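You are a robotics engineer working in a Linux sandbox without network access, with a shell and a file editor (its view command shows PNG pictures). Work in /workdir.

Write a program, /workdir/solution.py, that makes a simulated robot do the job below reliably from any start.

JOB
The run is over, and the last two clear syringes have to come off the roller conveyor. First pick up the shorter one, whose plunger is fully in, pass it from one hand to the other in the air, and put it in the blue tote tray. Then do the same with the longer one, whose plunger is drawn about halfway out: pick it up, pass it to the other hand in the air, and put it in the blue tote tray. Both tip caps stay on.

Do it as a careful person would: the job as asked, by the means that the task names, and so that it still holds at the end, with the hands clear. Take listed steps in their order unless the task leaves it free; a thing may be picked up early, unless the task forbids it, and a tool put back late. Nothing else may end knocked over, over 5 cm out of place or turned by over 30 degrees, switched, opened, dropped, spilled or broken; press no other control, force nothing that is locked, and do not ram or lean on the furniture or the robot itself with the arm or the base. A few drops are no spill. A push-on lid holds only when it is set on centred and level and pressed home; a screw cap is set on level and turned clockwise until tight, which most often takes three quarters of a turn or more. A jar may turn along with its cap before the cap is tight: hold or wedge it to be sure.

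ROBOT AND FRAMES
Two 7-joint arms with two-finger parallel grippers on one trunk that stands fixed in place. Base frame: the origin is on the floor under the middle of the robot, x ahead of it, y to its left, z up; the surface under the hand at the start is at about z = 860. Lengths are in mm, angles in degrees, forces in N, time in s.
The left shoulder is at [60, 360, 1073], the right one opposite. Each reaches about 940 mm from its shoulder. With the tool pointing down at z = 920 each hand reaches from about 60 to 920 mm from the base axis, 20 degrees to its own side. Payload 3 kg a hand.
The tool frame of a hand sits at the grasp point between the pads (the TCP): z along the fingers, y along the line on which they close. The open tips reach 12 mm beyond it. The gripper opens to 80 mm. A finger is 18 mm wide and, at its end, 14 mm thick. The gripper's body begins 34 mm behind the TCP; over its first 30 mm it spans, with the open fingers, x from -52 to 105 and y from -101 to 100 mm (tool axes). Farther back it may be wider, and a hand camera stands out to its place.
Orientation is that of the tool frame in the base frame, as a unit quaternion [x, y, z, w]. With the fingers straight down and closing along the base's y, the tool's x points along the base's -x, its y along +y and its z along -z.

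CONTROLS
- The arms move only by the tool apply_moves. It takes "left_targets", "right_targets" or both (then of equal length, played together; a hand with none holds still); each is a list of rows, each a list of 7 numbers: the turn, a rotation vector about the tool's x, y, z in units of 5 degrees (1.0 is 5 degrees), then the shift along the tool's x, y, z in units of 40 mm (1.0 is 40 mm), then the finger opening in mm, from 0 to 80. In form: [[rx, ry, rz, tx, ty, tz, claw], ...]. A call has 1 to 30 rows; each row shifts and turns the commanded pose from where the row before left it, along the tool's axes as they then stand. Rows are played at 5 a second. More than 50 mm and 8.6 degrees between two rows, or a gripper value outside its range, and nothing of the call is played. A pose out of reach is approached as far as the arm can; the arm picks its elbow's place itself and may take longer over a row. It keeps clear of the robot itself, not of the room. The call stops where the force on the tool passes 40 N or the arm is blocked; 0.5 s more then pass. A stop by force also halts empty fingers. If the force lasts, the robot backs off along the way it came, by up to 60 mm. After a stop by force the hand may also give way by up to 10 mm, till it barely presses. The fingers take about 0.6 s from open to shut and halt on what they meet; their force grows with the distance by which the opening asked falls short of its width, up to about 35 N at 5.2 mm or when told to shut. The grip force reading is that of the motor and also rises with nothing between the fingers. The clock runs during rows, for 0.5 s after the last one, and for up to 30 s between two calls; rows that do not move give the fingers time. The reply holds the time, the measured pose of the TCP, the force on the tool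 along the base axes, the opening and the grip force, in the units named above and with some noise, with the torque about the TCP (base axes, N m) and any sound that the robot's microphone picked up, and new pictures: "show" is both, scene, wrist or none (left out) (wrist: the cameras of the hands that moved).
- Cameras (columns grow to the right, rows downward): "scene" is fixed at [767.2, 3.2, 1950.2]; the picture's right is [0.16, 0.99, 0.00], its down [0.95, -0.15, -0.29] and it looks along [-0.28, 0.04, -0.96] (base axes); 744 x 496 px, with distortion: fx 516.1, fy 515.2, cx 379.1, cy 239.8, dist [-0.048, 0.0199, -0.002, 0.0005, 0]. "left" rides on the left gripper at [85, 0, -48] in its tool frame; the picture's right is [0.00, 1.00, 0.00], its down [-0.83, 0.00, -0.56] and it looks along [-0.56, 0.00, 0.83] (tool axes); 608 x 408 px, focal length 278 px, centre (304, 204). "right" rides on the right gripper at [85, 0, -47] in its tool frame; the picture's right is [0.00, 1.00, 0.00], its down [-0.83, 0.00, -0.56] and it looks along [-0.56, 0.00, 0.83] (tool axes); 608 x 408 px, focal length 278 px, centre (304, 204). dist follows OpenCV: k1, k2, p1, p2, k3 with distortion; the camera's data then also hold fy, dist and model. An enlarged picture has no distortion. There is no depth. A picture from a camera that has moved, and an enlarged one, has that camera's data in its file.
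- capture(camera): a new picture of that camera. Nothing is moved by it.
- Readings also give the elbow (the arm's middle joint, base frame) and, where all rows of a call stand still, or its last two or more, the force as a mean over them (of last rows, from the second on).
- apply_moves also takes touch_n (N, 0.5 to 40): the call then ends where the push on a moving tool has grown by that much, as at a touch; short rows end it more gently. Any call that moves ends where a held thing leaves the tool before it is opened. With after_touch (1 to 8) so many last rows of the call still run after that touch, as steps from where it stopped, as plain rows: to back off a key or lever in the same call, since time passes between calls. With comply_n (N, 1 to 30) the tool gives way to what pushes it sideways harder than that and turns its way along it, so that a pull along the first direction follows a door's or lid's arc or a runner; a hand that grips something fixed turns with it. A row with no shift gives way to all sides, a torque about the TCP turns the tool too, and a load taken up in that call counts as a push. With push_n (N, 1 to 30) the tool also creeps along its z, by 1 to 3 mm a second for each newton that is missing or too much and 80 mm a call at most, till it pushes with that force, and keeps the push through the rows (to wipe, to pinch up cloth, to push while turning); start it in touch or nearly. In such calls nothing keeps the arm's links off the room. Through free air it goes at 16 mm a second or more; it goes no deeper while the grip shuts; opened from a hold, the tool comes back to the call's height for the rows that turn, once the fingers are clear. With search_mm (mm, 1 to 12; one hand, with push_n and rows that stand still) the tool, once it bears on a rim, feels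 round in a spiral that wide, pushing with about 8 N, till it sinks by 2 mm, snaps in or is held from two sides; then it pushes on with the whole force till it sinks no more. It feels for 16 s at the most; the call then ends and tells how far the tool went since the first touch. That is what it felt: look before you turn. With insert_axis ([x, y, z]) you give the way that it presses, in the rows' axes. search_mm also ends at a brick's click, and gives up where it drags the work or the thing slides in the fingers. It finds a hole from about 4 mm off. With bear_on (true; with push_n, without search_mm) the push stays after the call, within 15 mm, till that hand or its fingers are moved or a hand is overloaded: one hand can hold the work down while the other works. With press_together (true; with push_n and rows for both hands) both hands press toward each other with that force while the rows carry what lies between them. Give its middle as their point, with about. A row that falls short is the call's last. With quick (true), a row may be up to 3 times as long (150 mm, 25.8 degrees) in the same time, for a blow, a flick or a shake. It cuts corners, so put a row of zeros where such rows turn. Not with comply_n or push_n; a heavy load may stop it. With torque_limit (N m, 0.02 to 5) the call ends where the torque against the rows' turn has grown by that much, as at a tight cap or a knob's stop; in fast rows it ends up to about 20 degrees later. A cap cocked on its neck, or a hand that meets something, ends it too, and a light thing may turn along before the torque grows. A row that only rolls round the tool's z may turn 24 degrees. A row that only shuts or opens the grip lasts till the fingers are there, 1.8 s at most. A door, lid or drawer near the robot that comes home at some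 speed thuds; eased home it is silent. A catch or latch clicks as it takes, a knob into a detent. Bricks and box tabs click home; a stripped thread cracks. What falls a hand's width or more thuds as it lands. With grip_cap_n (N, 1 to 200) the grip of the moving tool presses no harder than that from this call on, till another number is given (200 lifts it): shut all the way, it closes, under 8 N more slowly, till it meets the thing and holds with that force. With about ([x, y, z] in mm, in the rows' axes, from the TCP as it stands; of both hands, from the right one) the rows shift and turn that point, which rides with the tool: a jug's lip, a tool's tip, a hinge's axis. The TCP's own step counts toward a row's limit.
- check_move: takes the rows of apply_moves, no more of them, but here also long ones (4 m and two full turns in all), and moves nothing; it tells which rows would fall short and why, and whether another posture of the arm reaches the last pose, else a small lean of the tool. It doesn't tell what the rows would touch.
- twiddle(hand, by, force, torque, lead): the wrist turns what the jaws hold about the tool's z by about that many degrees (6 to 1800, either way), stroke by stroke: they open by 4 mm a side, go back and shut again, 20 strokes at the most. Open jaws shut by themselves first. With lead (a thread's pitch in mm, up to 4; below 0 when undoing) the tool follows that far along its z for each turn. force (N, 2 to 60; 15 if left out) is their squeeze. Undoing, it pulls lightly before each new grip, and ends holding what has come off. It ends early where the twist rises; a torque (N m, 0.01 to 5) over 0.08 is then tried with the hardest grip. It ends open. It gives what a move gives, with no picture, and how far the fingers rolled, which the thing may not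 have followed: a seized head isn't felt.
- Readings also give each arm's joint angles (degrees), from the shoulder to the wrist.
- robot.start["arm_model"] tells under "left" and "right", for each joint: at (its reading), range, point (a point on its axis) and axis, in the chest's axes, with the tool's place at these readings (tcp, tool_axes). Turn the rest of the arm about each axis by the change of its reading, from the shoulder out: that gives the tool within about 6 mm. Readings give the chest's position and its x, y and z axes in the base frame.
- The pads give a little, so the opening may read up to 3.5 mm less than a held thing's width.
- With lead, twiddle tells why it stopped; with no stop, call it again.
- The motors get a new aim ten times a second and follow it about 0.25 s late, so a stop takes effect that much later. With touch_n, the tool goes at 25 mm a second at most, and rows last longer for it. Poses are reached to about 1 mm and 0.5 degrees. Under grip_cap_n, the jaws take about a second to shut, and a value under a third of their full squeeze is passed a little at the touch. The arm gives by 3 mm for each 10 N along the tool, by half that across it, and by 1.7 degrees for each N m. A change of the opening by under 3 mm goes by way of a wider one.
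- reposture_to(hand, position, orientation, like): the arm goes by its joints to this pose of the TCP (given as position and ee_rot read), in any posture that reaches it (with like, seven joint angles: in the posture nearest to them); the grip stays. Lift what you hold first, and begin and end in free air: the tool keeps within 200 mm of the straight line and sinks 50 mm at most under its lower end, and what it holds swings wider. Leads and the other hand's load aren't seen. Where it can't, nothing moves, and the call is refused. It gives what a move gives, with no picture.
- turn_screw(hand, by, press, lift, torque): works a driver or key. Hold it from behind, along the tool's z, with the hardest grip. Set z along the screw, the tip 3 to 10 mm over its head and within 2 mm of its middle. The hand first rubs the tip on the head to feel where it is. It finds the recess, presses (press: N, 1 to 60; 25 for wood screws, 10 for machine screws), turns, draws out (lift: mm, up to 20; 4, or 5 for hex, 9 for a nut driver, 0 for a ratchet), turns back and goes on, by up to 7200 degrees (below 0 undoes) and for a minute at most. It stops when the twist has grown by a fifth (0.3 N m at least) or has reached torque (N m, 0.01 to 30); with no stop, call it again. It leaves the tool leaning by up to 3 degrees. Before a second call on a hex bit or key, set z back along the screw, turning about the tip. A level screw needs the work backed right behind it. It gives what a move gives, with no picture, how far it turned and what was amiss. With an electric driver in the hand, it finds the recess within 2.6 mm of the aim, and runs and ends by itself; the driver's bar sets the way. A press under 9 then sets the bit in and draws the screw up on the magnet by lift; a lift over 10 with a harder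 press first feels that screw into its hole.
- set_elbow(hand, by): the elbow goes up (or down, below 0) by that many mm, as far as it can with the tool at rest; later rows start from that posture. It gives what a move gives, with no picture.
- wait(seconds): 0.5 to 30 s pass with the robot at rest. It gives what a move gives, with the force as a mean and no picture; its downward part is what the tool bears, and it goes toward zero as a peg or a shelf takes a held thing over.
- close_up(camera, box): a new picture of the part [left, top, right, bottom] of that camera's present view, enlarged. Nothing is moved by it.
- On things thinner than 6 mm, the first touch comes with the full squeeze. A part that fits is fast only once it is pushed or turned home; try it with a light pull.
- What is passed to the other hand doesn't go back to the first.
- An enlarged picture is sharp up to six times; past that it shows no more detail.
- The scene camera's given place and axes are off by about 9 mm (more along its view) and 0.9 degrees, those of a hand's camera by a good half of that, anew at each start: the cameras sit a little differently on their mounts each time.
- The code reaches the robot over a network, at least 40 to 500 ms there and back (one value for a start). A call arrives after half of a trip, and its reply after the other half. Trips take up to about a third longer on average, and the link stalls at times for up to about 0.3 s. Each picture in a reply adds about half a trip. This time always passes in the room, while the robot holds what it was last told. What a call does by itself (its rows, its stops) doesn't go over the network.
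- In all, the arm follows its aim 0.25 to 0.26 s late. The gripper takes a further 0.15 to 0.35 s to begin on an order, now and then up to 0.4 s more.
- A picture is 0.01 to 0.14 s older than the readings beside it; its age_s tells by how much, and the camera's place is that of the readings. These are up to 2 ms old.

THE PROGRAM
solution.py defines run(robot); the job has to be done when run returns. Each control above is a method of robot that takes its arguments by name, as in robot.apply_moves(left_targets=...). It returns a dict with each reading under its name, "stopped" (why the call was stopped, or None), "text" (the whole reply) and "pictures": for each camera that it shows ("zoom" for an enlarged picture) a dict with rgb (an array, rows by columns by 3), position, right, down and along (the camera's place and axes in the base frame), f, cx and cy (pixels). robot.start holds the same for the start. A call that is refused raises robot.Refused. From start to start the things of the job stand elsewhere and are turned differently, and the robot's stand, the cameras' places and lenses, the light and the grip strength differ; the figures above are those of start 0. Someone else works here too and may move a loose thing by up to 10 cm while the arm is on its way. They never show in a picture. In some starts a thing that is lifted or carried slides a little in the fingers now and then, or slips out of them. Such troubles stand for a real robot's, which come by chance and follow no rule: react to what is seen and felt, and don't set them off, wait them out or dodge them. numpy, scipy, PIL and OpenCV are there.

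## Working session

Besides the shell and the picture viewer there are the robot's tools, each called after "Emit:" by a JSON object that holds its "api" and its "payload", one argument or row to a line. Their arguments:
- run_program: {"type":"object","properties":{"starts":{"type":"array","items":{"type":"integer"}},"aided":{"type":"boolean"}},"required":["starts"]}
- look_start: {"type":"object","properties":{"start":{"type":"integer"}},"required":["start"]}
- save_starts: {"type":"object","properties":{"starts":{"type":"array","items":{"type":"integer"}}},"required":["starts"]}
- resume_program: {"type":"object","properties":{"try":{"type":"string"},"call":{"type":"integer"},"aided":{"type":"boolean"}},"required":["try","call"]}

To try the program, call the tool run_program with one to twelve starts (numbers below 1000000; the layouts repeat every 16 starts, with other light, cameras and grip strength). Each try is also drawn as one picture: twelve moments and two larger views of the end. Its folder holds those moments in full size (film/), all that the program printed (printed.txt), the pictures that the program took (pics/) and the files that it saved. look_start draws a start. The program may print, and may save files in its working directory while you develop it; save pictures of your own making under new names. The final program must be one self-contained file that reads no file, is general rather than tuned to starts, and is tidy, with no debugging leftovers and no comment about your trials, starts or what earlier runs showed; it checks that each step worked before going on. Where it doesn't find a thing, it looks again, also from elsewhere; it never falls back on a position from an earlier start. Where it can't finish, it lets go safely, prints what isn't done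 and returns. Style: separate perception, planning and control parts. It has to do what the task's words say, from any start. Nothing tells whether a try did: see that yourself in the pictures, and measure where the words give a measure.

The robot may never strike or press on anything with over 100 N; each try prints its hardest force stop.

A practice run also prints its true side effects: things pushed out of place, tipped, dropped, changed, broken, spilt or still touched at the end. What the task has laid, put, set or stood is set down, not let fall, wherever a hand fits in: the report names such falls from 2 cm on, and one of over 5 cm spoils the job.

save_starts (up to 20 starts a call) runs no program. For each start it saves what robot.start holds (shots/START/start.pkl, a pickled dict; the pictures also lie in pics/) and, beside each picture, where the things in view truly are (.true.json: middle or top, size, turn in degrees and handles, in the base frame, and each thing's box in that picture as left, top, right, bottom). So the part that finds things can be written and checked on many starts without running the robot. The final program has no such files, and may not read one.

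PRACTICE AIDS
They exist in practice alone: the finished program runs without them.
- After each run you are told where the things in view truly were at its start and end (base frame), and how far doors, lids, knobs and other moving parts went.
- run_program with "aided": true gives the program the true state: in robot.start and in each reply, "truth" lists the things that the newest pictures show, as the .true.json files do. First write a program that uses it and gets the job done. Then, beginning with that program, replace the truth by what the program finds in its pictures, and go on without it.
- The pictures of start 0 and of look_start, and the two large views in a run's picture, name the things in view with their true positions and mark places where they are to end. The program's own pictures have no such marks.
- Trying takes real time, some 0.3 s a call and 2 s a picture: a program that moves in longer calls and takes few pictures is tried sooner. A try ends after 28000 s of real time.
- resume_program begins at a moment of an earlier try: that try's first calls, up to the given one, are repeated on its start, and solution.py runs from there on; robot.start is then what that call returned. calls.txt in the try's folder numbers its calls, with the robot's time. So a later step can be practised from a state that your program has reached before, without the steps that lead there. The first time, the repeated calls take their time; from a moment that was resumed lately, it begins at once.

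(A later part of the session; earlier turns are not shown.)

```bash
cd /workdir; cat src/a_head.py src/b_perception.py
```

```text
"""Take two syringes off a roller conveyor, pass each from hand to hand, and lay them in a blue tray.

Lengths are in mm, angles in degrees, forces in N, and places in the robot's base frame.
The file has four parts: perception, planning, control, and the job that ties them together.
"""
import itertools
from dataclasses import dataclass, replace

import cv2
import numpy as np
from scipy.ndimage import map_coordinates
from scipy.spatial.transform import Rotation

UP = np.array([0.0, 0.0, 1.0])
HANDS = ('left', 'right')
TABLE_Z = 860.0

# The tray: half its length and width at the rim, and the heights of its rim and floor.
TRAY_HALF = np.array([135.0, 95.0])
TRAY_RIM_Z = TABLE_Z + 45.0
TRAY_FLOOR_Z = TABLE_Z + 4.0

# A syringe: stations along its axis, counted from the barrel's middle toward the plunger, and radii.
CAP_END, SHOULDER, STOPPER_IN, FLANGE, THUMB_IN = -84.0, -46.5, -24.5, 57.0, 66.0
CAP_RADIUS, BARREL_RADIUS, FLANGE_RADIUS = 3.7, 8.8, 13.2
DRAWN_OUT = 21.0

# A finger pad in the tool frame: half its width, its two ends along z, and its thickness at front and base.
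PAD_HALF_WIDTH, PAD_BASE, PAD_TIP, PAD_FRONT, PAD_BACK = 8.0, -4.0, 12.0, 9.55, 8.0


def unit(vector):
    return vector / np.linalg.norm(vector, axis=-1, keepdims=True)


def turn(rotation_vector):
    return Rotation.from_rotvec(rotation_vector, degrees=True).as_matrix()


def heading(vector):
    return float(np.degrees(np.arctan2(vector[1], vector[0])))


def flat_distance(a, b):
    return float(np.hypot(a[0] - b[0], a[1] - b[1]))


@dataclass(frozen=True)
class Frame:
    """A place and three axes, which are the matrix's columns."""
    origin: np.ndarray
    axes: np.ndarray

    def to_parent(self, points):
        return self.origin + np.asarray(points, float) @ self.axes.T

    def to_local(self, points):
        return (np.asarray(points, float) - self.origin) @ self.axes

    def carry(self, local):
        return Frame(self.to_parent(local.origin), self.axes @ local.axes)

    def relative(self, other):
        return Frame(self.to_local(other.origin), self.axes.T @ other.axes)

    def varied(self, changes):
        """Origins and axes after each change: a shift and a rotation vector in the frame's own axes."""
        changes = np.atleast_2d(changes)
        return self.to_parent(changes[:, :3]), self.axes @ turn(changes[:, 3:])

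    def changed(self, change):
        origins, axes = self.varied(change)
        return Frame(origins[0], axes[0])


@dataclass(frozen=True)
class Syringe:
    """The frame's x runs from the tip to the plunger; drawn is how far the plunger is out."""
    frame: Frame
    drawn: float
    quality: float

    @property
    def kind(self):
        return 'longer' if self.drawn > DRAWN_OUT else 'shorter'

    def point(self, station):
        return self.frame.to_parent([station, 0.0, 0.0])

    def spine(self):
        return np.linspace(self.point(CAP_END), self.point(THUMB_IN + self.drawn), 20)


@dataclass(frozen=True)
class Tray:
    """The frame sits in the middle of the rim, with x along the long side."""
    frame: Frame
    quality: float

    def room(self, points):
        """The least distance by which the points lie inside the rim, seen from above."""
        return float(np.min(TRAY_HALF - np.abs(self.frame.to_local(points)[..., :2])))


# ---------------------------------------------------------------------------------------------------------------------
# Perception
# ---------------------------------------------------------------------------------------------------------------------

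def tool_frame(reading, hand):
    return Frame(np.array(reading[f'{hand}_position'], float),
                 Rotation.from_quat(reading[f'{hand}_ee_rot']).as_matrix())


def camera_frame(picture):
    axes = np.column_stack([picture['right'], picture['down'], picture['along']])
    return Frame(np.array(picture['position'], float), Rotation.from_matrix(axes).as_matrix())


class View:
    """A picture and its camera. Rows from finger_row on show the camera's own gripper."""

    def __init__(self, picture, frame=None, colour_penalty=1.0):
        self.frame = frame or camera_frame(picture)
        self.focal = np.array([picture['f'], picture.get('fy', picture['f'])], float)
        self.centre = np.array([picture['cx'], picture['cy']], float) - 0.5
        self.distortion = picture.get('dist')
        rgb = np.asarray(picture['rgb'], np.float32)
        self.size = np.array(rgb.shape[1::-1])
        self.finger_row = self.size[1]
        smooth = cv2.GaussianBlur(rgb, (0, 0), 0.6)
        self.whiteness = np.log(np.maximum(smooth.min(axis=2) - colour_penalty * np.ptp(smooth, axis=2), 0.0) + 30.0)
        red, green, blue = cv2.split(smooth)
        saturation = np.minimum(blue - red, 1.6 * (blue - green)) / (blue + red + 12.0)
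        self.blueness = np.clip((saturation - 0.26) / 0.14, 0.0, 1.0)
        self._slopes = {}

    def pixels(self, camera_points):
        depth = camera_points[..., 2:]
        flat = np.where(depth > 1.0, camera_points[..., :2] / np.maximum(depth, 1.0), 5.0)
        if self.distortion is not None:
            k1, k2, p1, p2, _ = self.distortion
            x, y = flat[..., 0], flat[..., 1]
            r2 = np.minimum(x * x + y * y, 2.0)
            gain = 1.0 + k1 * r2 + k2 * r2 * r2
            flat = np.stack([x * gain + 2 * p1 * x * y + p2 * (r2 + 2 * x * x),
                             y * gain + 2 * p2 * x * y + p1 * (r2 + 2 * y * y)], axis=-1)
        return flat * self.focal + self.centre

    def project(self, points):
        return self.pixels(self.frame.to_local(points))

    def shows(self, pixels):
        return np.all((pixels >= 1) & (pixels <= self.size - 2), axis=-1)

    def sample(self, image, pixels):
        return map_coordinates(image, [pixels[..., 1], pixels[..., 0]], order=1, mode='nearest')

    def edge_match(self, pixels, ahead, blur, softness, glow=0.0):
        """How the picture's slope lies to an outline that runs from each pixel toward the one ahead.

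        Gives the slope's part across the outline (1: a clear edge, brighter on the right) and its part along it.
        glow is the number of pixels by which the bright side seems to spread over the dark one.
        """
        if blur not in self._slopes:
            smooth = cv2.GaussianBlur(self.whiteness, (0, 0), blur)
            self._slopes[blur] = [slope * 2.5 * blur for slope in np.gradient(smooth)[::-1]]
        step = ahead - pixels
        dx, dy = np.moveaxis(step, -1, 0) / (np.linalg.norm(step, axis=-1) + 1e-9)
        places = pixels + np.stack([glow * dy, -glow * dx], axis=-1)
        gx, gy = (self.sample(slope, places) for slope in self._slopes[blur])
        scale = self.shows(pixels) / np.sqrt(gx * gx + gy * gy + softness ** 2)
        return (gy * dx - gx * dy) * scale, (gx * dx + gy * dy) * scale

    def top_view(self, image, middle, half, pitch):
        """The image spread over the level plane through middle, with each cell's place and whether it is seen."""
        offsets = np.arange(-half, half + pitch / 2, pitch)
        x, y = np.meshgrid(offsets, offsets)
        places = middle + np.dstack([x, y, np.zeros_like(x)])
        pixels = self.project(places).astype(np.float32)
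        seen = self.shows(pixels) & (pixels[..., 1] < self.finger_row)
        return cv2.remap(image, pixels, None, cv2.INTER_LINEAR, borderMode=cv2.BORDER_REPLICATE), places, seen

    def aim(self, height):
        """Where the middle of the picture meets a level plane, and how far around that the picture reaches."""
        along = self.frame.axes[:, 2]
        distance = (self.frame.origin[2] - height) / max(-along[2], 0.5)
        middle = self.frame.origin + along * distance
        return np.array([middle[0], middle[1], height]), float(np.clip(1.3 * distance, 200.0, 750.0))


def grid(*ranges):
    return np.array(list(itertools.product(*ranges)), float)


def climb(score, start, steps, halvings=4):
    """Walk uphill from start on a score that takes many parameter rows at once; a step of 0 locks a parameter."""
    best = np.array(start, float)
    moves = grid(*[(0.0, -step, step) if step else (0.0,) for step in steps])
    moves = moves[np.count_nonzero(moves, axis=1) <= 3]
    for _ in range(halvings):
        for _ in range(12):
            scores = score(best + moves)
            choice = int(np.argmax(scores))
            if choice == 0:
                break
            best = best + moves[choice]
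        moves = moves / 2
    return best, float(scores[choice])


def stroke(start, end, count, weight):
    """Rows of point, direction and weight along a straight edge."""
    start, end = np.array(start, float), np.array(end, float)
    share = (np.arange(count)[:, None] + 0.5) / count
    return np.column_stack([start + share * (end - start), np.tile([*unit(end - start), weight], (count, 1))])


def mirrored(edges):
    """The edges together with their mirror image in y, which keeps the same side on its right."""
    return np.vstack([edges, edges * [1, -1, 1, -1, 1, -1, 1]])


def pad_edges(gap):
    """The outline of the dark finger pads in the tool frame, with the brighter side on its right."""
    x, inner = PAD_HALF_WIDTH, gap / 2 + 1.5
    front, back = gap / 2 + PAD_FRONT, gap / 2 + PAD_BACK
    return mirrored(np.vstack([stroke((x, front, PAD_BASE), (x, front, PAD_TIP), 10, 1.0),
                               stroke((-x, back, PAD_BASE), (x, back, PAD_BASE), 8, 1.0),
                               stroke((x, front, PAD_TIP), (x, inner, PAD_TIP), 5, 0.6),
                               stroke((-x, inner, PAD_BASE), (-x, back, PAD_BASE), 5, 0.6)]))


def calibrate_camera(readings, hand):
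    """The change that takes a hand camera's given frame to its true one, found from where it sees its own pads."""
    shots = []
    for reading in readings:
        picture = reading['pictures'][hand]
        mount = tool_frame(reading, hand).relative(camera_frame(picture))
        shots.append((View(picture, mount, colour_penalty=0.0), pad_edges(reading[f'{hand}_finger_gap'])))

    def score(changes, blur):
        total = 0.0
        for view, edges in shots:
            origins, axes = view.frame.varied(changes)
            points = (edges[:, :3] - origins[:, None]) @ axes
            across, _ = view.edge_match(view.pixels(points), view.pixels(points + 0.1 * edges[:, 3:6] @ axes), blur, 0.5)
            total = total + across @ edges[:, 6] / edges[:, 6].sum()
        return total / len(shots) - 0.01 * np.sum(changes[:, 3:] ** 2, axis=1)

    sideways = np.arange(-15, 15.1, 1.5)
    changes = grid(sideways, sideways, np.arange(-27, 27.1, 3), [0], [0], [0])
    starts = changes[np.argsort(-score(changes, 2.5))[:3]]
    rough = max((climb(lambda c: score(c, 2.5), start, (1, 1, 2, 0, 0, 0), 2) for start in starts), key=lambda f: f[1])
    return climb(lambda c: score(c, 0.9), rough[0], (0.4, 0.4, 0.8, 0, 0, 0.4))


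def hand_view(reading, hand, correction):
    picture = reading['pictures'][hand]
    view = View(picture, camera_frame(picture).changed(correction))
    view.finger_row = view.project(tool_frame(reading, hand).to_parent([PAD_HALF_WIDTH, 0.0, PAD_TIP]))[1] - 3
    return view


def arc(station, radius, angles, weight):
    """Rows of point, direction and weight on a circle round the syringe's axis."""
    a = np.radians(angles)
    zero = np.zeros_like(a)
    return np.column_stack([zero + station, radius * np.cos(a), radius * np.sin(a),
                            zero, -np.sin(a), np.cos(a), zero + weight])


# A syringe's outline, with x along its axis and z toward the camera. The sides have the syringe on their right.
SYRINGE_SIDES = mirrored(np.vstack([
    stroke((-37, BARREL_RADIUS, 0), (47, BARREL_RADIUS, 0), 20, 1.0),
    stroke((SHOULDER + 1, 7.3, 0), (-39, 8.2, 0), 2, 1.0),
    stroke((SHOULDER - 0.5, 4.5, 0), (SHOULDER + 0.5, 6.7, 0), 2, 2.0)]))
SYRINGE_MARKS = mirrored(np.vstack([
    stroke((CAP_END + 5, CAP_RADIUS - 0.6, 0), (SHOULDER - 3, CAP_RADIUS + 0.4, 0), 8, 1.0),
    stroke((CAP_END, 0, 0), (CAP_END, 2, 0), 1, 2.0),
    arc(FLANGE, FLANGE_RADIUS, [-36, -24, -12, 0, 12, 24, 36], 1.0)]))
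SYRINGE_EDGES = np.vstack([SYRINGE_SIDES, SYRINGE_MARKS])
SYRINGE_WEIGHTS = SYRINGE_EDGES[:, 6] / SYRINGE_EDGES[:, 6].sum()
IS_SIDE = np.arange(len(SYRINGE_EDGES)) < len(SYRINGE_SIDES)
GLOW = 0.6
SHOULDER_POINTS = np.flatnonzero(np.abs(SYRINGE_EDGES[:, 0] - SHOULDER) < 1).reshape(2, -1)


def facing(view, origins, axes):
    """Syringe axes rolled so that z points toward the camera."""
    along = axes[..., 0]
    side = unit(np.cross(view.frame.origin - origins, along))
    return np.stack([along, side, np.cross(along, side)], axis=-1)


def outline_match(view, frame, changes, blur, bright):
    """For each change of the frame, how well each outline point fits, and whether it is in the picture.

    With bright, the barrel has to be lighter than what lies behind it.
    """
    origins, axes = frame.varied(changes)
    to_base = facing(view, origins, axes).transpose(0, 2, 1)
    points = origins[:, None] + SYRINGE_EDGES[:, :3] @ to_base
    pixels = view.project(points)
    ahead = view.project(points + 0.1 * SYRINGE_EDGES[:, 3:6] @ to_base)
    across, along = view.edge_match(pixels, ahead, blur, 0.25 if bright else 0.08, GLOW * bright * IS_SIDE)
    return np.where(bright & IS_SIDE, across, across ** 2 - along ** 2), view.shows(pixels)


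def plunger_travel(view, frame):
    """How far the plunger is out, from where its dark stopper sits in the barrel, and how much darker that is."""
    stations = np.arange(-46.0, 56.0)
    barrel = Frame(frame.origin, facing(view, frame.origin, frame.axes))
    pixels = view.project(barrel.to_parent(grid(stations, np.linspace(-6, 6, 9), [0])))
    profile = np.median(view.sample(view.whiteness, pixels).reshape(len(stations), -1), axis=1)

    def level(start, end):
        return profile[(stations >= start) & (stations <= end)].mean()

    travels = np.arange(-2.0, 56.0)
    contrasts = [min(level(at - 19, at - 12), level(at + 11, at + 19)) - level(at - 9, at + 9)
                 for at in STOPPER_IN + travels]
    best = int(np.argmax(contrasts))
    return max(float(travels[best]), 0.0), float(contrasts[best])


def fit_outline(view, frame, trials, steps, leeway, bright=True):
    """The syringe frame that fits best near the given one, and how well it fits.

    trials are the changes tried first, steps those of the refinement, and leeway says what change is unremarkable.
    """
    def score(changes, blur):
        match, _ = outline_match(view, frame, changes, blur, bright)
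        return match @ SYRINGE_WEIGHTS - 0.01 * np.sum((changes / leeway) ** 2, axis=1)

    pixels_per_mm = view.focal[0] / max(view.frame.to_local(frame.origin)[2], 50.0)
    coarse, fine = (round(float(np.clip(mm * pixels_per_mm, 0.7, 3.0)), 1) for mm in (1.3, 0.4))
    change = trials[np.argmax(score(trials, coarse))]
    change, _ = climb(lambda c: score(c, coarse), change, steps, 1)
    change, _ = climb(lambda c: score(c, fine), change, np.array(steps) / 2, 3)
    (match,), (seen,) = outline_match(view, frame, change, fine, bright)
    shoulder = match[SHOULDER_POINTS].mean(axis=1).min()
    quality = match @ SYRINGE_WEIGHTS / max(seen @ SYRINGE_WEIGHTS, 0.7) * np.clip(shoulder / 0.6, 0.3, 1.0)
    return frame.changed(change), float(quality)


def fit_syringe(view, *search):
    frame, quality = fit_outline(view, *search)
    drawn, stopper = plunger_travel(view, frame)
    return Syringe(frame, drawn, quality * float(np.clip(stopper / 0.08, 0.5, 1.0)))


def light_bars(view, height, count):
    """Frames of the most barrel-like light strips on a level plane."""
    middle, half = view.aim(height)
    pitch = 2.0
    image, places, seen = view.top_view(np.exp(view.whiteness), middle, half, pitch)
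    size = image.shape[0]
    pivot = ((size - 1) / 2, (size - 1) / 2)
    best, best_angle = np.zeros_like(image), np.zeros_like(image)
    for angle in np.arange(0.0, 180.0, 6.0):
        spin = cv2.getRotationMatrix2D(pivot, angle, 1.0)
        level = cv2.warpAffine(image, spin, (size, size), borderMode=cv2.BORDER_REPLICATE)
        strip = cv2.blur(level, (13, 7))
        piece = (strip - np.maximum(np.roll(strip, 9, axis=0), np.roll(strip, -9, axis=0))) / (strip + 100.0)
        pieces = np.stack([np.roll(piece, shift, axis=1) for shift in (-13, 0, 13)])
        bar = (pieces.min(axis=0) + pieces.mean(axis=0)) / 2 * cv2.warpAffine(seen.astype(np.float32), spin, (size, size))
        bar -= 0.7 * np.maximum(np.maximum(np.roll(bar, 65, axis=1), np.roll(bar, -65, axis=1)), 0.0)
        bar = cv2.warpAffine(bar, spin, (size, size), flags=cv2.INTER_LINEAR | cv2.WARP_INVERSE_MAP)
        best_angle[bar > best] = angle
        best = np.maximum(best, bar)
    frames = []
    while len(frames) < count and best.max() > 0.02:
        cell = np.unravel_index(np.argmax(best), best.shape)
        frames.append(Frame(places[cell], turn([0, 0, best_angle[cell]])))
        best[np.all(np.abs(frames[-1].to_local(places)) < [45, 14, 1], axis=-1)] = 0.0
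    return frames


def find_syringes(view, height, count=10):
    """The syringes that lie at about this height, the clearest first."""
    trials = grid(np.arange(-10, 11, 2.5), [-2, 0, 2], [0], [0], [0], [-3, 0, 3])
    starts = grid([-22, 0, 22], [0], [0], [0], [0], [0, 180])
    found = [fit_syringe(view, bar.changed(start), trials, (1.5, 1, 2, 0, 0, 1), np.array([40, 20, 15, 1, 1, 20]))
             for bar in light_bars(view, height, count) for start in starts]
    return distinct([syringe for syringe in found if syringe.quality > 0.3])


def distinct(syringes):
    kept = []
    for syringe in sorted(syringes, key=lambda s: -s.quality):
        if not any(np.all(np.abs(other.frame.to_local(syringe.frame.origin)[:2]) < [90, 14]) for other in kept):
            kept.append(syringe)
    return kept


def refit_lying(view, syringe):
    """The same syringe in a closer picture."""
    trials = grid(np.arange(-12, 13, 2), np.arange(-6, 7, 1.5), [-8, -4, 0, 4, 8], [0], [0], [-3, 0, 3])
    return fit_syringe(view, syringe.frame, trials, (1, 0.7, 1.5, 0, 1, 0.8), np.array([20, 12, 8, 1, 2.5, 8]))


def refit_held(view, tool, held):
    """A held syringe's frame in the tool's. It may have slid along the pads or tilted, but not gone sideways."""
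    trials = grid(np.arange(-8, 9, 2), [0], np.arange(-10, 7, 2), [0], np.arange(-12, 13, 3), [0])
    frame, quality = fit_outline(view, tool.carry(held), trials, (1, 0.4, 1, 0, 1, 0.4), np.array([5, 1, 5, 1, 6, 1]))
    return tool.relative(frame) if quality > 0.45 else held


def tray_outline_score(view, frame, changes, band):
    """For each change of the tray's frame: the share of its outline that is blue inside only, and the share in view."""
    side = np.linspace(-0.85, 0.85, 14)
    ones = np.ones_like(side)
    rim = np.vstack([np.column_stack([sign * ones, side]) for sign in (-1, 1)]
                    + [np.column_stack([side, sign * ones]) for sign in (-1, 1)])
    outward = np.trunc(rim)
    origins, axes = frame.varied(changes)

    def blue(offset, drop):
        local = np.column_stack([rim * TRAY_HALF + outward * offset, np.full(len(rim), -drop)])
        pixels = view.project(origins[:, None] + local @ axes.transpose(0, 2, 1))
        return view.sample(view.blueness, pixels), view.shows(pixels)

    total = 0.0
    for offset in (band / 3, band):
        (inside, seen), (beside, seen_beside) = blue(-offset, 0.0), blue(offset, 0.0)
        beside_foot, _ = blue(offset - 6.0, TRAY_RIM_Z - TABLE_Z)
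        total = total + np.mean((inside - np.minimum(beside, beside_foot)) * seen * seen_beside, axis=1)
    return total / 2, np.mean(seen * seen_beside, axis=1)


def tray_is_at(view, tray):
    (match,), (share,) = tray_outline_score(view, tray.frame, np.zeros(6), 18.0)
    return match >= 0.45 * share


def fit_tray(view, frame):
    change = np.zeros(6)
    for band in (20.0, 6.0):
        change, quality = climb(lambda c: tray_outline_score(view, frame, c, band)[0] - 1e-5 * np.sum(c ** 2, 1),
                                change, np.array([1, 1, 0, 0, 0, 0.4]) * band / 2.5, 3)
    return Tray(frame.changed(change), quality)


def find_tray(view):
    """The best match for the tray in the picture, or None."""
    middle, half = view.aim(TRAY_RIM_Z)
    pitch = 6.0
    image, places, seen = view.top_view(view.blueness, middle, half + 100.0, pitch)
    image = (image - 0.3) * seen
    offsets = np.arange(-33, 34) * pitch
    cells = np.dstack(np.meshgrid(offsets, offsets))
    fits = []
    for angle in np.arange(0.0, 180.0, 6.0):
        axes = turn([0, 0, angle])
        depth = np.min(TRAY_HALF - np.abs(cells @ axes[:2, :2]), axis=-1)
        kernel = (depth > 0).astype(np.float32) - ((depth <= 0) & (depth > -24))
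        response = cv2.filter2D(image.astype(np.float32), -1, kernel, borderType=cv2.BORDER_CONSTANT)
        cell = np.unravel_index(np.argmax(response), response.shape)
        fits.append((response[cell], Frame(places[cell], axes)))
    fits.sort(key=lambda fit: -fit[0])
    tray = max((fit_tray(view, frame) for _, frame in fits[:4]), key=lambda t: t.quality)
    return tray if tray.quality > 0.3 else None
```

```bash
cd /workdir; cat src/c_planning.py src/d_control.py
```

```text
# ---------------------------------------------------------------------------------------------------------------------
# Planning
# ---------------------------------------------------------------------------------------------------------------------

FINGERS_DOWN = np.diag([-1.0, 1.0, -1.0])
SIDE = {'left': 1.0, 'right': -1.0}
OTHER = {'left': 'right', 'right': 'left'}

NOSE_GRIP, REAR_GRIP = -12.0, 22.0      # the two stations on the barrel where the hands take hold
GRIP_DEPTH = 1.0                        # the barrel's axis along the tool's z in a good grip
ROLLER_PITCH = 31.75
PICK_OPENING, PASS_OPENING, LAY_OPENING = 34.0, 45.0, 28.0
FINGER_THICKNESS = 14.0
CARRY_Z, PASS_Z, LOOK_Z, PARK_Z = 985.0, 1085.0, 1080.0, 1190.0
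SLOT_OFFSET = 28.0


def pose(position, yaw=0.0, roll=0.0, pitch=0.0):
    """A tool pose; with all angles 0 the fingers point down and the camera is on the robot's side."""
    spin = Rotation.from_euler('ZYX', [yaw, pitch, roll], degrees=True).as_matrix()
    return Frame(np.array(position, float), spin @ FINGERS_DOWN)


def at_height(frame, height):
    return Frame(np.array([frame.origin[0], frame.origin[1], height]), frame.axes)


def shifted(frame, shift):
    return Frame(frame.origin + shift, frame.axes)


def shoulder_of(hand):
    return np.array([60.0, 360.0 * SIDE[hand], 1073.0])


def wrist_turn(hand, position, yaw):
    """How far this yaw at this place takes the last joint from the middle of its range."""
    return (yaw - heading(position - shoulder_of(hand)) - 45.0 + 180.0) % 360.0 - 180.0


def angles_of(hand, tool):
    """Yaw, roll and pitch of a tool pose, with the yaw counted so that it does not jump within the wrist's range."""
    yaw, pitch, roll = Rotation.from_matrix(tool.axes @ FINGERS_DOWN).as_euler('ZYX', degrees=True)
    middle = heading(tool.origin - shoulder_of(hand)) + 45.0
    return np.array([middle + wrist_turn(hand, tool.origin, yaw), roll, pitch])


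def row_count(hand, start, goal, pace):
    swing = np.linalg.norm(angles_of(hand, goal) - angles_of(hand, start))
    return max(1, int(np.ceil(max(np.linalg.norm(goal.origin - start.origin) / pace, swing / 6.5))))


def rows_between(hand, start, goal, count, opening):
    """Rows for apply_moves that lead straight from one pose to another."""
    places = np.linspace(start.origin, goal.origin, count + 1)
    angles = np.linspace(angles_of(hand, start), angles_of(hand, goal), count + 1)
    poses = [pose(place, *angle) for place, angle in zip(places, angles)]
    steps = [before.relative(after) for before, after in zip(poses, poses[1:])]
    return [[*(Rotation.from_matrix(step.axes).as_rotvec(degrees=True) / 5.0).tolist(),
             *(step.origin / 40.0).tolist(), float(opening)] for step in steps]


def parking_pose(hand):
    return pose([400.0, 500.0 * SIDE[hand], PARK_Z])


def easy_joints(hand, position):
    """A posture with the elbow up and no joint near its end."""
    bearing = heading(position - shoulder_of(hand))
    return [bearing, -25.0, 0.0, 130.0, 0.0, 80.0, bearing]


def search_poses(near):
    """Hands and poses from which to look over all that is in reach, those closest to a given place first."""
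    views = []
    for hand in ('right', 'left'):
        for bearing, radius in ((0, 470), (45, 400), (-40, 450), (85, 360), (-20, 600), (-55, 330)):
            yaw = bearing * SIDE[hand]
            outward = turn([0, 0, yaw])[:, 0]
            place = shoulder_of(hand) + outward * radius
            distance = 0.0 if near is None else flat_distance(place + outward * 110.0, near)
            views.append((distance, hand, at_height(pose(place, yaw), 1170.0)))
    return [view[1:] for view in sorted(views, key=lambda view: view[0])]


def within_reach(hand, point):
    return flat_distance(point, shoulder_of(hand)) < 790.0


def grasp_pose(hand, syringe):
    """Fingers down across the barrel, the camera on the tip's side unless the wrist cannot turn that far."""
    yaw = heading(syringe.frame.axes[:, 0])
    if abs(wrist_turn(hand, syringe.frame.origin, yaw)) < 135.0:
        return pose(syringe.point(REAR_GRIP), yaw)
    return pose(syringe.point(NOSE_GRIP), yaw + 180.0)


def hover_pose(hand, syringe):
    """A pose above the syringe from which the hand's camera sees all of it."""
    grasp = grasp_pose(hand, syringe)
    return shifted(grasp, grasp.axes[:, 0] * 35.0 + UP * 135.0)


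def grip_station(held):
    """The station of a held syringe that lies between the pads."""
    return float(-held.origin[0] / held.axes[0, 0])


def grip_depth(held):
    return float(held.to_parent([grip_station(held), 0.0, 0.0])[2])


def pass_point(tray):
    x, y, _ = tray.frame.origin
    return np.array([np.clip(x, 430.0, 600.0), np.clip(y, -200.0, 200.0), PASS_Z])


def carry_route(tool, tray, conveyor):
    """Poses that lead to the tray. From the conveyor they follow it as far as the table, so as not to cross the gap."""
    route = []
    if conveyor is not None:
        along = conveyor * np.sign((tray.frame.origin - tool.origin) @ conveyor)
        ahead = (tray.frame.origin - tool.origin) @ along - 50.0
        inward = unit(tray.frame.origin - tool.origin - along * (ahead + 50.0))
        route.append(at_height(shifted(tool, along * max(ahead, 0.0) + inward * 20.0), CARRY_Z))
    return route + [at_height(pose(pass_point(tray)), CARRY_Z)]


def offer_pose(giver, tray):
    return pose(pass_point(tray) + [17.0, 0.0, 0.0], roll=-90.0 * SIDE[giver])


def take_pose(giver_tool, held):
    """The pose in which the other hand faces the giver and has the free part of the barrel between its pads."""
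    station = grip_station(held) + (NOSE_GRIP - REAR_GRIP) * -np.sign(held.axes[0, 0])
    x, _, z = held.to_parent([station, 0.0, 0.0])
    tilt = np.clip(np.degrees(np.arctan(held.axes[2, 0] / held.axes[0, 0])), -10.0, 10.0)
    local = Frame(np.array([x, 0.0, z + GRIP_DEPTH]), turn([0, -tilt, 0]) @ turn([180, 0, 0]))
    return giver_tool.carry(local)


def upright(held):
    """The same held frame, rolled about the syringe's axis so that its z points back along the fingers."""
    along = held.axes[:, 0]
    side = unit(np.cross([0.0, 0.0, -1.0], along))
    return Frame(held.origin, np.column_stack([along, side, np.cross(along, side)]))


def tray_yaw(hand, tray):
    """The tool yaw along the tray's long side that is easier on the wrist."""
    yaw = heading(tray.frame.axes[:, 0])
    return min((yaw, yaw + 180.0), key=lambda y: abs(wrist_turn(hand, tray.frame.origin, y + 30.0)))


def tray_look_pose(hand, tray, beside):
    """A pose that shows the whole tray, off to one side so that a held syringe does not hide those in it."""
    middle = at_height(pose(tray.frame.origin, tray_yaw(hand, tray)), LOOK_Z)
    taken = sum(middle.to_local(syringe.frame.origin)[1] for syringe in beside)
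    return Frame(middle.to_parent([55.0, -45.0 * np.sign(taken), 0.0]), middle.axes)


def slot_pose(hand, tray, carried, beside):
    """The tool pose that lays the carried syringe along the tray, clear of the walls and of the syringes in it."""
    middle = pose(tray.frame.origin, tray_yaw(hand, tray))
    spine = carried.spine()
    reach = LAY_OPENING / 2 + FINGER_THICKNESS
    fingers = grid([-9, 9], np.linspace(-reach, reach, 7), [0])
    others = [syringe.spine()[:, :2] for syringe in beside]

    def merit(offset):
        tool = Frame(middle.to_parent([offset[0] - spine[:, 0].mean(), offset[1], 0.0]), middle.axes)
        outline = tool.to_parent(np.vstack([spine, fingers]))
        margins = [tray.room(tool.to_parent(spine)) - 22.0, tray.room(tool.to_parent(fingers)) - 24.0, 12.0]
        for other in others:
            gaps = np.linalg.norm(outline[:, None, :2] - other, axis=-1).min(axis=1)
            margins += [gaps[:len(spine)].min() - 2 * FLANGE_RADIUS, gaps[len(spine):].min() - FLANGE_RADIUS]
        return min(margins) - 0.02 * abs(offset[0]) - 0.05 * abs(abs(offset[1]) - SLOT_OFFSET), tool

    offsets = grid(np.arange(-32, 33, 8), np.arange(-44, 45, 4))
    return at_height(max(map(merit, offsets), key=lambda option: option[0])[1], TRAY_FLOOR_Z + PAD_TIP)


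# ---------------------------------------------------------------------------------------------------------------------
# Control
# ---------------------------------------------------------------------------------------------------------------------

LIGHT_GRIP, FULL_GRIP = 4.0, 200.0


class Setback(Exception):
    """A step failed, and the syringe has to be looked for again."""


class Stuck(Exception):
    """A step failed, and there is no other way to try."""


class Arms:
    """Moves the two arms and checks every move against the readings."""

    def __init__(self, robot):
        self.robot = robot
        self.reading = robot.start
        self.opening = {hand: self.gap(hand) for hand in HANDS}
        self.holding = set()

    def tool(self, hand):
        return tool_frame(self.reading, hand)

    def gap(self, hand):
        return float(np.clip(self.reading[f'{hand}_finger_gap'], 0.0, 80.0))

    def has_barrel(self, hand):
        return 13.0 < self.gap(hand) < 21.0

    def still(self, hand, count):
        return [[0.0] * 6 + [self.opening[hand]]] * count

    def play(self, rows, show=None, **options):
        """Play rows for one or both hands, and give the reason if they were stopped."""
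        total = len(next(iter(rows.values())))
        for first in range(0, total, 30):
            if show and first + 30 >= total:
                options['show'] = show
            targets = {f'{hand}_targets': part[first:first + 30] for hand, part in rows.items()}
            self.reading = self.robot.apply_moves(**targets, **options)
            self.check_hold()
            if self.reading['stopped']:
                break
        return self.reading['stopped']

    def check_hold(self):
        gone = 'left the tool' in (self.reading['stopped'] or '') and len(self.holding) == 1
        lost = {hand for hand in self.holding if gone or self.gap(hand) < 13.0}
        self.holding -= lost
        if lost and not self.holding:
            raise Setback(f'it slipped out of the {lost.pop()} hand')

    def glide(self, goals, pace, settle=0, **options):
        count = max(row_count(hand, self.tool(hand), goal, pace) for hand, goal in goals.items())
        return self.play({hand: rows_between(hand, self.tool(hand), goal, count, self.opening[hand])
                          + self.still(hand, settle) for hand, goal in goals.items()}, **options)

    def is_at(self, hand, goal, tolerance):
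        error = goal.relative(self.tool(hand))
        twist = np.degrees(Rotation.from_matrix(error.axes).magnitude())
        return np.linalg.norm(error.origin) <= tolerance and twist <= 1.0 + tolerance / 3

    def move(self, hand, goal, pace=35.0, tolerance=6.0):
        """Go straight to a pose in free air; try again, and then from a fresh posture, where the hand falls short."""
        for attempt in range(3):
            if attempt == 2:
                self.ease_posture(hand)
            stopped = self.glide({hand: goal}, pace)
            if self.is_at(hand, goal, tolerance):
                return
            if stopped and 'force' in stopped:
                raise Setback(f'the {hand} hand met something on its way')
        if not self.is_at(hand, goal, max(tolerance, 4.0)):
            raise Setback(f'the {hand} hand could not reach {goal.origin.round()}')

    def ease_posture(self, hand):
        """Undo the sideways drift of the elbow, with the tool staying where it is."""
        tool = self.tool(hand)
        if tool.origin[2] < CARRY_Z - 10.0 or abs(self.reading[f'{hand}_joint angles'][2]) < 30.0:
            return
        try:
            self.reading = self.robot.reposture_to(hand=hand, position=tool.origin.tolist(),
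                                                   orientation=list(self.reading[f'{hand}_ee_rot']),
                                                   like=easy_joints(hand, tool.origin))
        except self.robot.Refused:
            return
        self.check_hold()

    def rise(self, hand, height, pace=15.0):
        if self.tool(hand).origin[2] < height - 5.0:
            self.glide({hand: at_height(self.tool(hand), height)}, pace)

    def draw_back(self, hand):
        tool = self.tool(hand)
        self.glide({hand: shifted(tool, tool.axes[:, 2] * -110.0)}, 20.0)

    def travel(self, hand, goal):
        """Bring an empty hand to a pose by way of a safe height. It may fall short."""
        self.rise(hand, min(goal.origin[2], LOOK_Z), 25.0)
        self.glide({hand: goal}, 40.0)

    def park(self, hand):
        if not self.is_at(hand, parking_pose(hand), 30.0):
            self.opening[hand] = PICK_OPENING
            self.travel(hand, parking_pose(hand))
        self.ease_posture(hand)

    def feel_down(self, hand, goal, pace=1.0, force=2.0):
        """Go slowly toward a pose, and tell whether something was touched on the way."""
        return bool(self.glide({hand: goal}, pace, touch_n=force))

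    def close(self, hand, force):
        """Shut the fingers, and tell whether they hold a barrel."""
        self.opening[hand] = 0.0
        self.play({hand: self.still(hand, 3)}, grip_cap_n=force)
        if self.gap(hand) >= 21.0:
            self.play({hand: self.still(hand, 5)})
        if self.has_barrel(hand):
            self.holding.add(hand)
        return self.has_barrel(hand)

    def open(self, hand, opening):
        self.holding.discard(hand)
        self.opening[hand] = opening
        for _ in range(3):
            self.play({hand: self.still(hand, 3)})
            if self.gap(hand) > opening - 4.0:
                return

    def picture(self, *hands):
        """A reading with new pictures from these hands, taken at rest."""
        self.play({hand: self.still(hand, 1) for hand in hands}, show='wrist')
        return self.reading
```

```bash
cd /workdir; cat src/e_job.py
```

```text
# ---------------------------------------------------------------------------------------------------------------------
# The job
# ---------------------------------------------------------------------------------------------------------------------

KINDS = ('shorter', 'longer')
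SEARCH_Z = TABLE_Z + 22.0
LIKELY, SURE = 0.4, 0.55


class Job:
    def __init__(self, robot):
        self.robot = robot
        self.arms = Arms(robot)
        self.correction = {}
        self.tray = None
        self.sighted = {}       # where each kind of syringe was last seen
        self.laid = {}          # the syringes that lie in the tray, in the tray's frame
        self.carried = None     # the syringe in hand, in the tool's frame
        self.conveyor = None    # the conveyor's direction, if the carried syringe came out of one of its grooves

    # Looking

    def look(self, hand):
        return hand_view(self.arms.picture(hand), hand, self.correction[hand])

    def scene(self):
        return View(self.robot.capture(camera='scene')['pictures']['scene'])

    def views(self, near=None):
        """Ever more pictures of the workplace: from the scene camera with the arms aside, then from the hands."""
        free = [hand for hand in HANDS if hand not in self.arms.holding]
        for hand in free:
            self.arms.park(hand)
        yield self.scene()
        for hand, viewpoint in search_poses(near):
            if len(free) == 2:
                self.arms.park(OTHER[hand])
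                self.arms.travel(hand, viewpoint)
                yield self.look(hand)

    def note_syringes(self, view):
        found = [syringe for syringe in find_syringes(view, SEARCH_Z) if syringe.quality > LIKELY]
        self.sighted.update({syringe.kind: syringe for syringe in reversed(found)})
        return found

    def in_tray(self):
        return [replace(syringe, frame=self.tray.frame.carry(syringe.frame)) for syringe in self.laid.values()]

    def update_tray(self, tray):
        """Take a new sighting of the tray, keeping its two ends apart."""
        if self.tray and tray.frame.axes[:, 0] @ self.tray.frame.axes[:, 0] < 0:
            tray = replace(tray, frame=tray.frame.changed([0, 0, 0, 0, 0, 180]))
        self.tray = tray

    def search_tray(self, first_views):
        for view in itertools.chain(first_views, self.views()):
            tray = find_tray(view)
            if tray and tray.quality > 0.5:
                return self.update_tray(tray)
        raise Stuck('the blue tray was not found')

    def prepare(self):
        """Calibrate both hand cameras, and get a first idea of where the tray and the syringes are."""
        start = self.robot.start
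        for hand in HANDS:
            self.arms.opening[hand] = PICK_OPENING
        self.arms.glide({hand: parking_pose(hand) for hand in HANDS}, 40.0, settle=2)
        readings = [start, self.arms.picture(*HANDS)]
        for hand in HANDS:
            change, quality = calibrate_camera(readings, hand)
            self.correction[hand] = change if quality > 0.3 else np.zeros(6)
        first = [hand_view(start, hand, self.correction[hand]) for hand in HANDS] + [View(start['pictures']['scene'])]
        self.search_tray(first)
        for view in first[:0:-1]:
            if len(self.sighted) < len(KINDS):
                self.note_syringes(view)

    def hints(self, kind, near):
        if kind in self.sighted:
            yield self.sighted.pop(kind)
        for view in self.views(near):
            yield from [syringe for syringe in self.note_syringes(view) if syringe.kind == kind]

    def locate(self, kind, hands, near):
        """Find the syringe and hover over it with the first of these hands that reaches it."""
        for hint in self.hints(kind, near):
            for _ in range(3):
                hand = next((hand for hand in hands if within_reach(hand, hint.frame.origin)), None)
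                if hand is None:
                    break
                self.arms.park(OTHER[hand])
                self.arms.opening[hand] = PICK_OPENING
                self.arms.travel(hand, hover_pose(hand, hint))
                view = self.look(hand)
                found = [syringe for syringe in self.note_syringes(view) if syringe.kind == kind]
                if not found:
                    break
                hint = refit_lying(view, found[0])
                if hint.quality > SURE and self.arms.is_at(hand, hover_pose(hand, hint), 40.0):
                    return hand, hint
        raise Stuck('it was not found within reach')

    # Picking up

    def pick_up(self, hand, syringe):
        arms = self.arms
        arms.move(hand, shifted(grasp_pose(hand, syringe), UP * 36.0), 20.0)
        closer = refit_lying(self.look(hand), syringe)
        if closer.quality < SURE or flat_distance(closer.frame.origin, syringe.frame.origin) > 12.0:
            raise Setback('it was no longer where it had been seen')
        grasp = grasp_pose(hand, closer)
        arms.move(hand, shifted(grasp, UP * 21.0), 8.0, tolerance=1.8)
        if not arms.feel_down(hand, shifted(grasp, UP * -5.0)):
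            raise Setback('the fingers found nothing under it')
        depth = arms.tool(hand).origin[2] - grasp.origin[2]
        if depth > 17.0 or not arms.close(hand, LIGHT_GRIP):
            raise Setback('the fingers did not get hold of the barrel')
        self.carried = replace(closer, frame=upright(arms.tool(hand).relative(closer.frame)))
        self.conveyor = grasp.axes[:, 1] if depth > 7.0 else None
        if self.conveyor is not None:
            self.deepen_grip(hand)
        if not arms.close(hand, FULL_GRIP):
            raise Setback('the fingers did not get hold of the barrel')
        arms.rise(hand, CARRY_Z, 10.0)
        self.measure_grip(hand, self.look(hand))

    def deepen_grip(self, hand):
        """In a groove the fingertips only reach the barrel's middle: stand it on the next roller and slide down."""
        arms = self.arms
        touch = arms.tool(hand)
        toward_tray = np.sign((self.tray.frame.origin - touch.origin) @ self.conveyor)
        crest = shifted(touch, self.conveyor * toward_tray * ROLLER_PITCH / 2)
        arms.glide({hand: shifted(touch, UP * 13.0)}, 4.0)
        arms.glide({hand: shifted(crest, UP * 13.0)}, 6.0)
        arms.glide({hand: shifted(crest, UP * -6.0)}, 2.0, settle=1)
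        held = self.carried.frame
        origin = np.array([held.origin[0], 0.0, GRIP_DEPTH + 1.0])
        self.carried = replace(self.carried, frame=Frame(origin, held.axes))

    def measure_grip(self, hand, view):
        self.carried = replace(self.carried, frame=refit_held(view, self.arms.tool(hand), self.carried.frame))

    # Passing

    def carry_to_tray(self, hand):
        for waypoint in carry_route(self.arms.tool(hand), self.tray, self.conveyor):
            self.arms.move(hand, waypoint, 25.0, tolerance=40.0)
        self.measure_grip(hand, self.look(hand))

    def pass_over(self, giver):
        """Both hands turn level and face each other; the giver opens only once the other hand has the barrel."""
        arms, taker = self.arms, OTHER[giver]
        arms.move(giver, offer_pose(giver, self.tray), 15.0, tolerance=15.0)
        take = take_pose(arms.tool(giver), self.carried.frame)
        arms.opening[taker] = PASS_OPENING
        arms.move(taker, shifted(take, take.axes[:, 2] * -130.0), tolerance=15.0)
        arms.move(taker, shifted(take, take.axes[:, 2] * -40.0), 25.0, tolerance=3.0)
        take = take_pose(arms.tool(giver), self.carried.frame)
        arms.move(taker, take, 8.0, tolerance=2.0)
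        if not arms.close(taker, FULL_GRIP):
            raise Setback(f'the {taker} hand did not get hold of it')
        held = arms.tool(taker).relative(arms.tool(giver).carry(self.carried.frame))
        self.carried = replace(self.carried, frame=upright(held))
        arms.open(giver, PASS_OPENING)

    # Laying down

    def survey_tray(self, hand):
        """Look into the tray from above, and bring its place and that of the syringes in it up to date."""
        for _ in range(4):
            self.arms.move(hand, tray_look_pose(hand, self.tray, self.in_tray()), 25.0, tolerance=60.0)
            view = self.look(hand)
            tray = find_tray(view)
            if tray is None:
                self.search_tray([])
                continue
            moved = flat_distance(tray.frame.origin, self.tray.frame.origin)
            self.update_tray(tray)
            if tray.quality > 0.5 and moved < 50.0:
                return view
        raise Stuck('the blue tray could not be seen clearly')

    def find_in_tray(self, view, expected):
        """The syringe in the tray's frame, or None if the picture does not show it in the tray."""
        found = [refit_lying(view, expected)]
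        if found[0].quality < SURE:
            found = find_syringes(view, TRAY_FLOOR_Z + 11.0, 5)
        for syringe in found:
            if syringe.kind == expected.kind and syringe.quality > LIKELY and self.tray.room(syringe.spine()) > -3.0:
                return replace(syringe, frame=self.tray.frame.relative(syringe.frame))
        return None

    def lay_down(self, hand):
        """Set the carried syringe down in the tray, and give its place there."""
        arms = self.arms
        for _ in range(4):
            view = self.survey_tray(hand)
            self.measure_grip(hand, view)
            for syringe in self.in_tray():
                self.laid[syringe.kind] = self.find_in_tray(view, syringe) or self.laid[syringe.kind]
            slot = slot_pose(hand, self.tray, self.carried, self.in_tray())
            arms.move(hand, at_height(slot, TRAY_RIM_Z + 42.0), 20.0, tolerance=3.0)
            if tray_is_at(self.look(hand), self.tray) and self.touch_down(hand, slot):
                place = arms.tool(hand).carry(self.carried.frame)
                self.let_go(hand)
                return replace(self.carried, frame=place)
            arms.rise(hand, CARRY_Z)
        raise Stuck('no free place on the floor of the tray was reached')

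    def touch_down(self, hand, slot):
        """Lower the syringe till it rests, and tell whether that is at the height of the slot."""
        arms = self.arms
        touched = (arms.feel_down(hand, shifted(slot, UP * 16.0), 3.0, 2.5)
                   or arms.feel_down(hand, shifted(slot, UP * -10.0)))
        if touched and 7.0 < arms.tool(hand).origin[2] - slot.origin[2] < 26.0:
            arms.close(hand, LIGHT_GRIP)
            arms.feel_down(hand, shifted(slot, UP * -3.0), 1.0, 4.0)
        return touched and arms.tool(hand).origin[2] - slot.origin[2] < 14.0

    def let_go(self, hand):
        self.arms.open(hand, LAY_OPENING)
        self.arms.rise(hand, CARRY_Z, 12.0)

    # The whole

    def clear_hands(self):
        """Open each empty hand, and take it away from the other hand and from the table."""
        arms = self.arms
        empty = [hand for hand in HANDS if hand not in arms.holding]
        level = [hand for hand in empty if arms.tool(hand).axes[2, 2] > -0.7]
        for hand in empty:
            if arms.opening[hand] < LAY_OPENING:
                arms.open(hand, LAY_OPENING)
            if hand in level:
                arms.draw_back(hand)
            arms.rise(hand, CARRY_Z)
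        for hand in level:
            arms.park(hand)

    def transfer(self, kind):
        """Pick up one syringe, pass it to the other hand, and lay it in the tray."""
        arms, near, passed = self.arms, None, False
        hands = ('right', 'left')
        hand = hands[0]
        for _ in range(10):
            try:
                self.clear_hands()
                if not arms.holding:
                    hand, syringe = self.locate(kind, hands, near)
                    self.pick_up(hand, syringe)
                    self.carry_to_tray(hand)
                if not passed:
                    self.pass_over(hand)
                    passed, hand = True, OTHER[hand]
                    hands = (hand,)
                    self.clear_hands()
                expected = self.lay_down(hand)
                lying = self.find_in_tray(self.survey_tray(hand), expected)
                if lying:
                    self.laid[kind] = lying
                    return
                raise Setback('it was not seen in the tray')
            except Setback as setback:
                print(f'The {kind} syringe: {setback}; trying again.')
                near = arms.tool(hand).origin
        raise Stuck('too many tries failed')

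    def finish(self):
        """Set down whatever is still held, and take both hands away."""
        arms = self.arms
        for hand in sorted(arms.holding):
            arms.park(OTHER[hand])
            slot = slot_pose(hand, self.tray, self.carried, self.in_tray())
            arms.glide({hand: at_height(slot, LOOK_Z)}, 25.0)
            arms.glide({hand: at_height(arms.tool(hand), CARRY_Z)}, 20.0)
            self.touch_down(hand, at_height(arms.tool(hand), slot.origin[2]))
            self.let_go(hand)
        self.clear_hands()
        for hand in HANDS:
            arms.park(hand)


def run(robot):
    job = Job(robot)
    try:
        job.prepare()
        for kind in KINDS:
            job.transfer(kind)
    except (Stuck, Setback, robot.Refused) as trouble:
        print(f'Stopped: {trouble}.')
    try:
        job.finish()
    except (Setback, robot.Refused) as trouble:
        print(f'The hands could not be taken away: {trouble}.')
    for kind in KINDS:
        print(f'The {kind} syringe is in the tray.' if kind in job.laid else f'Not done: the {kind} syringe.')
```

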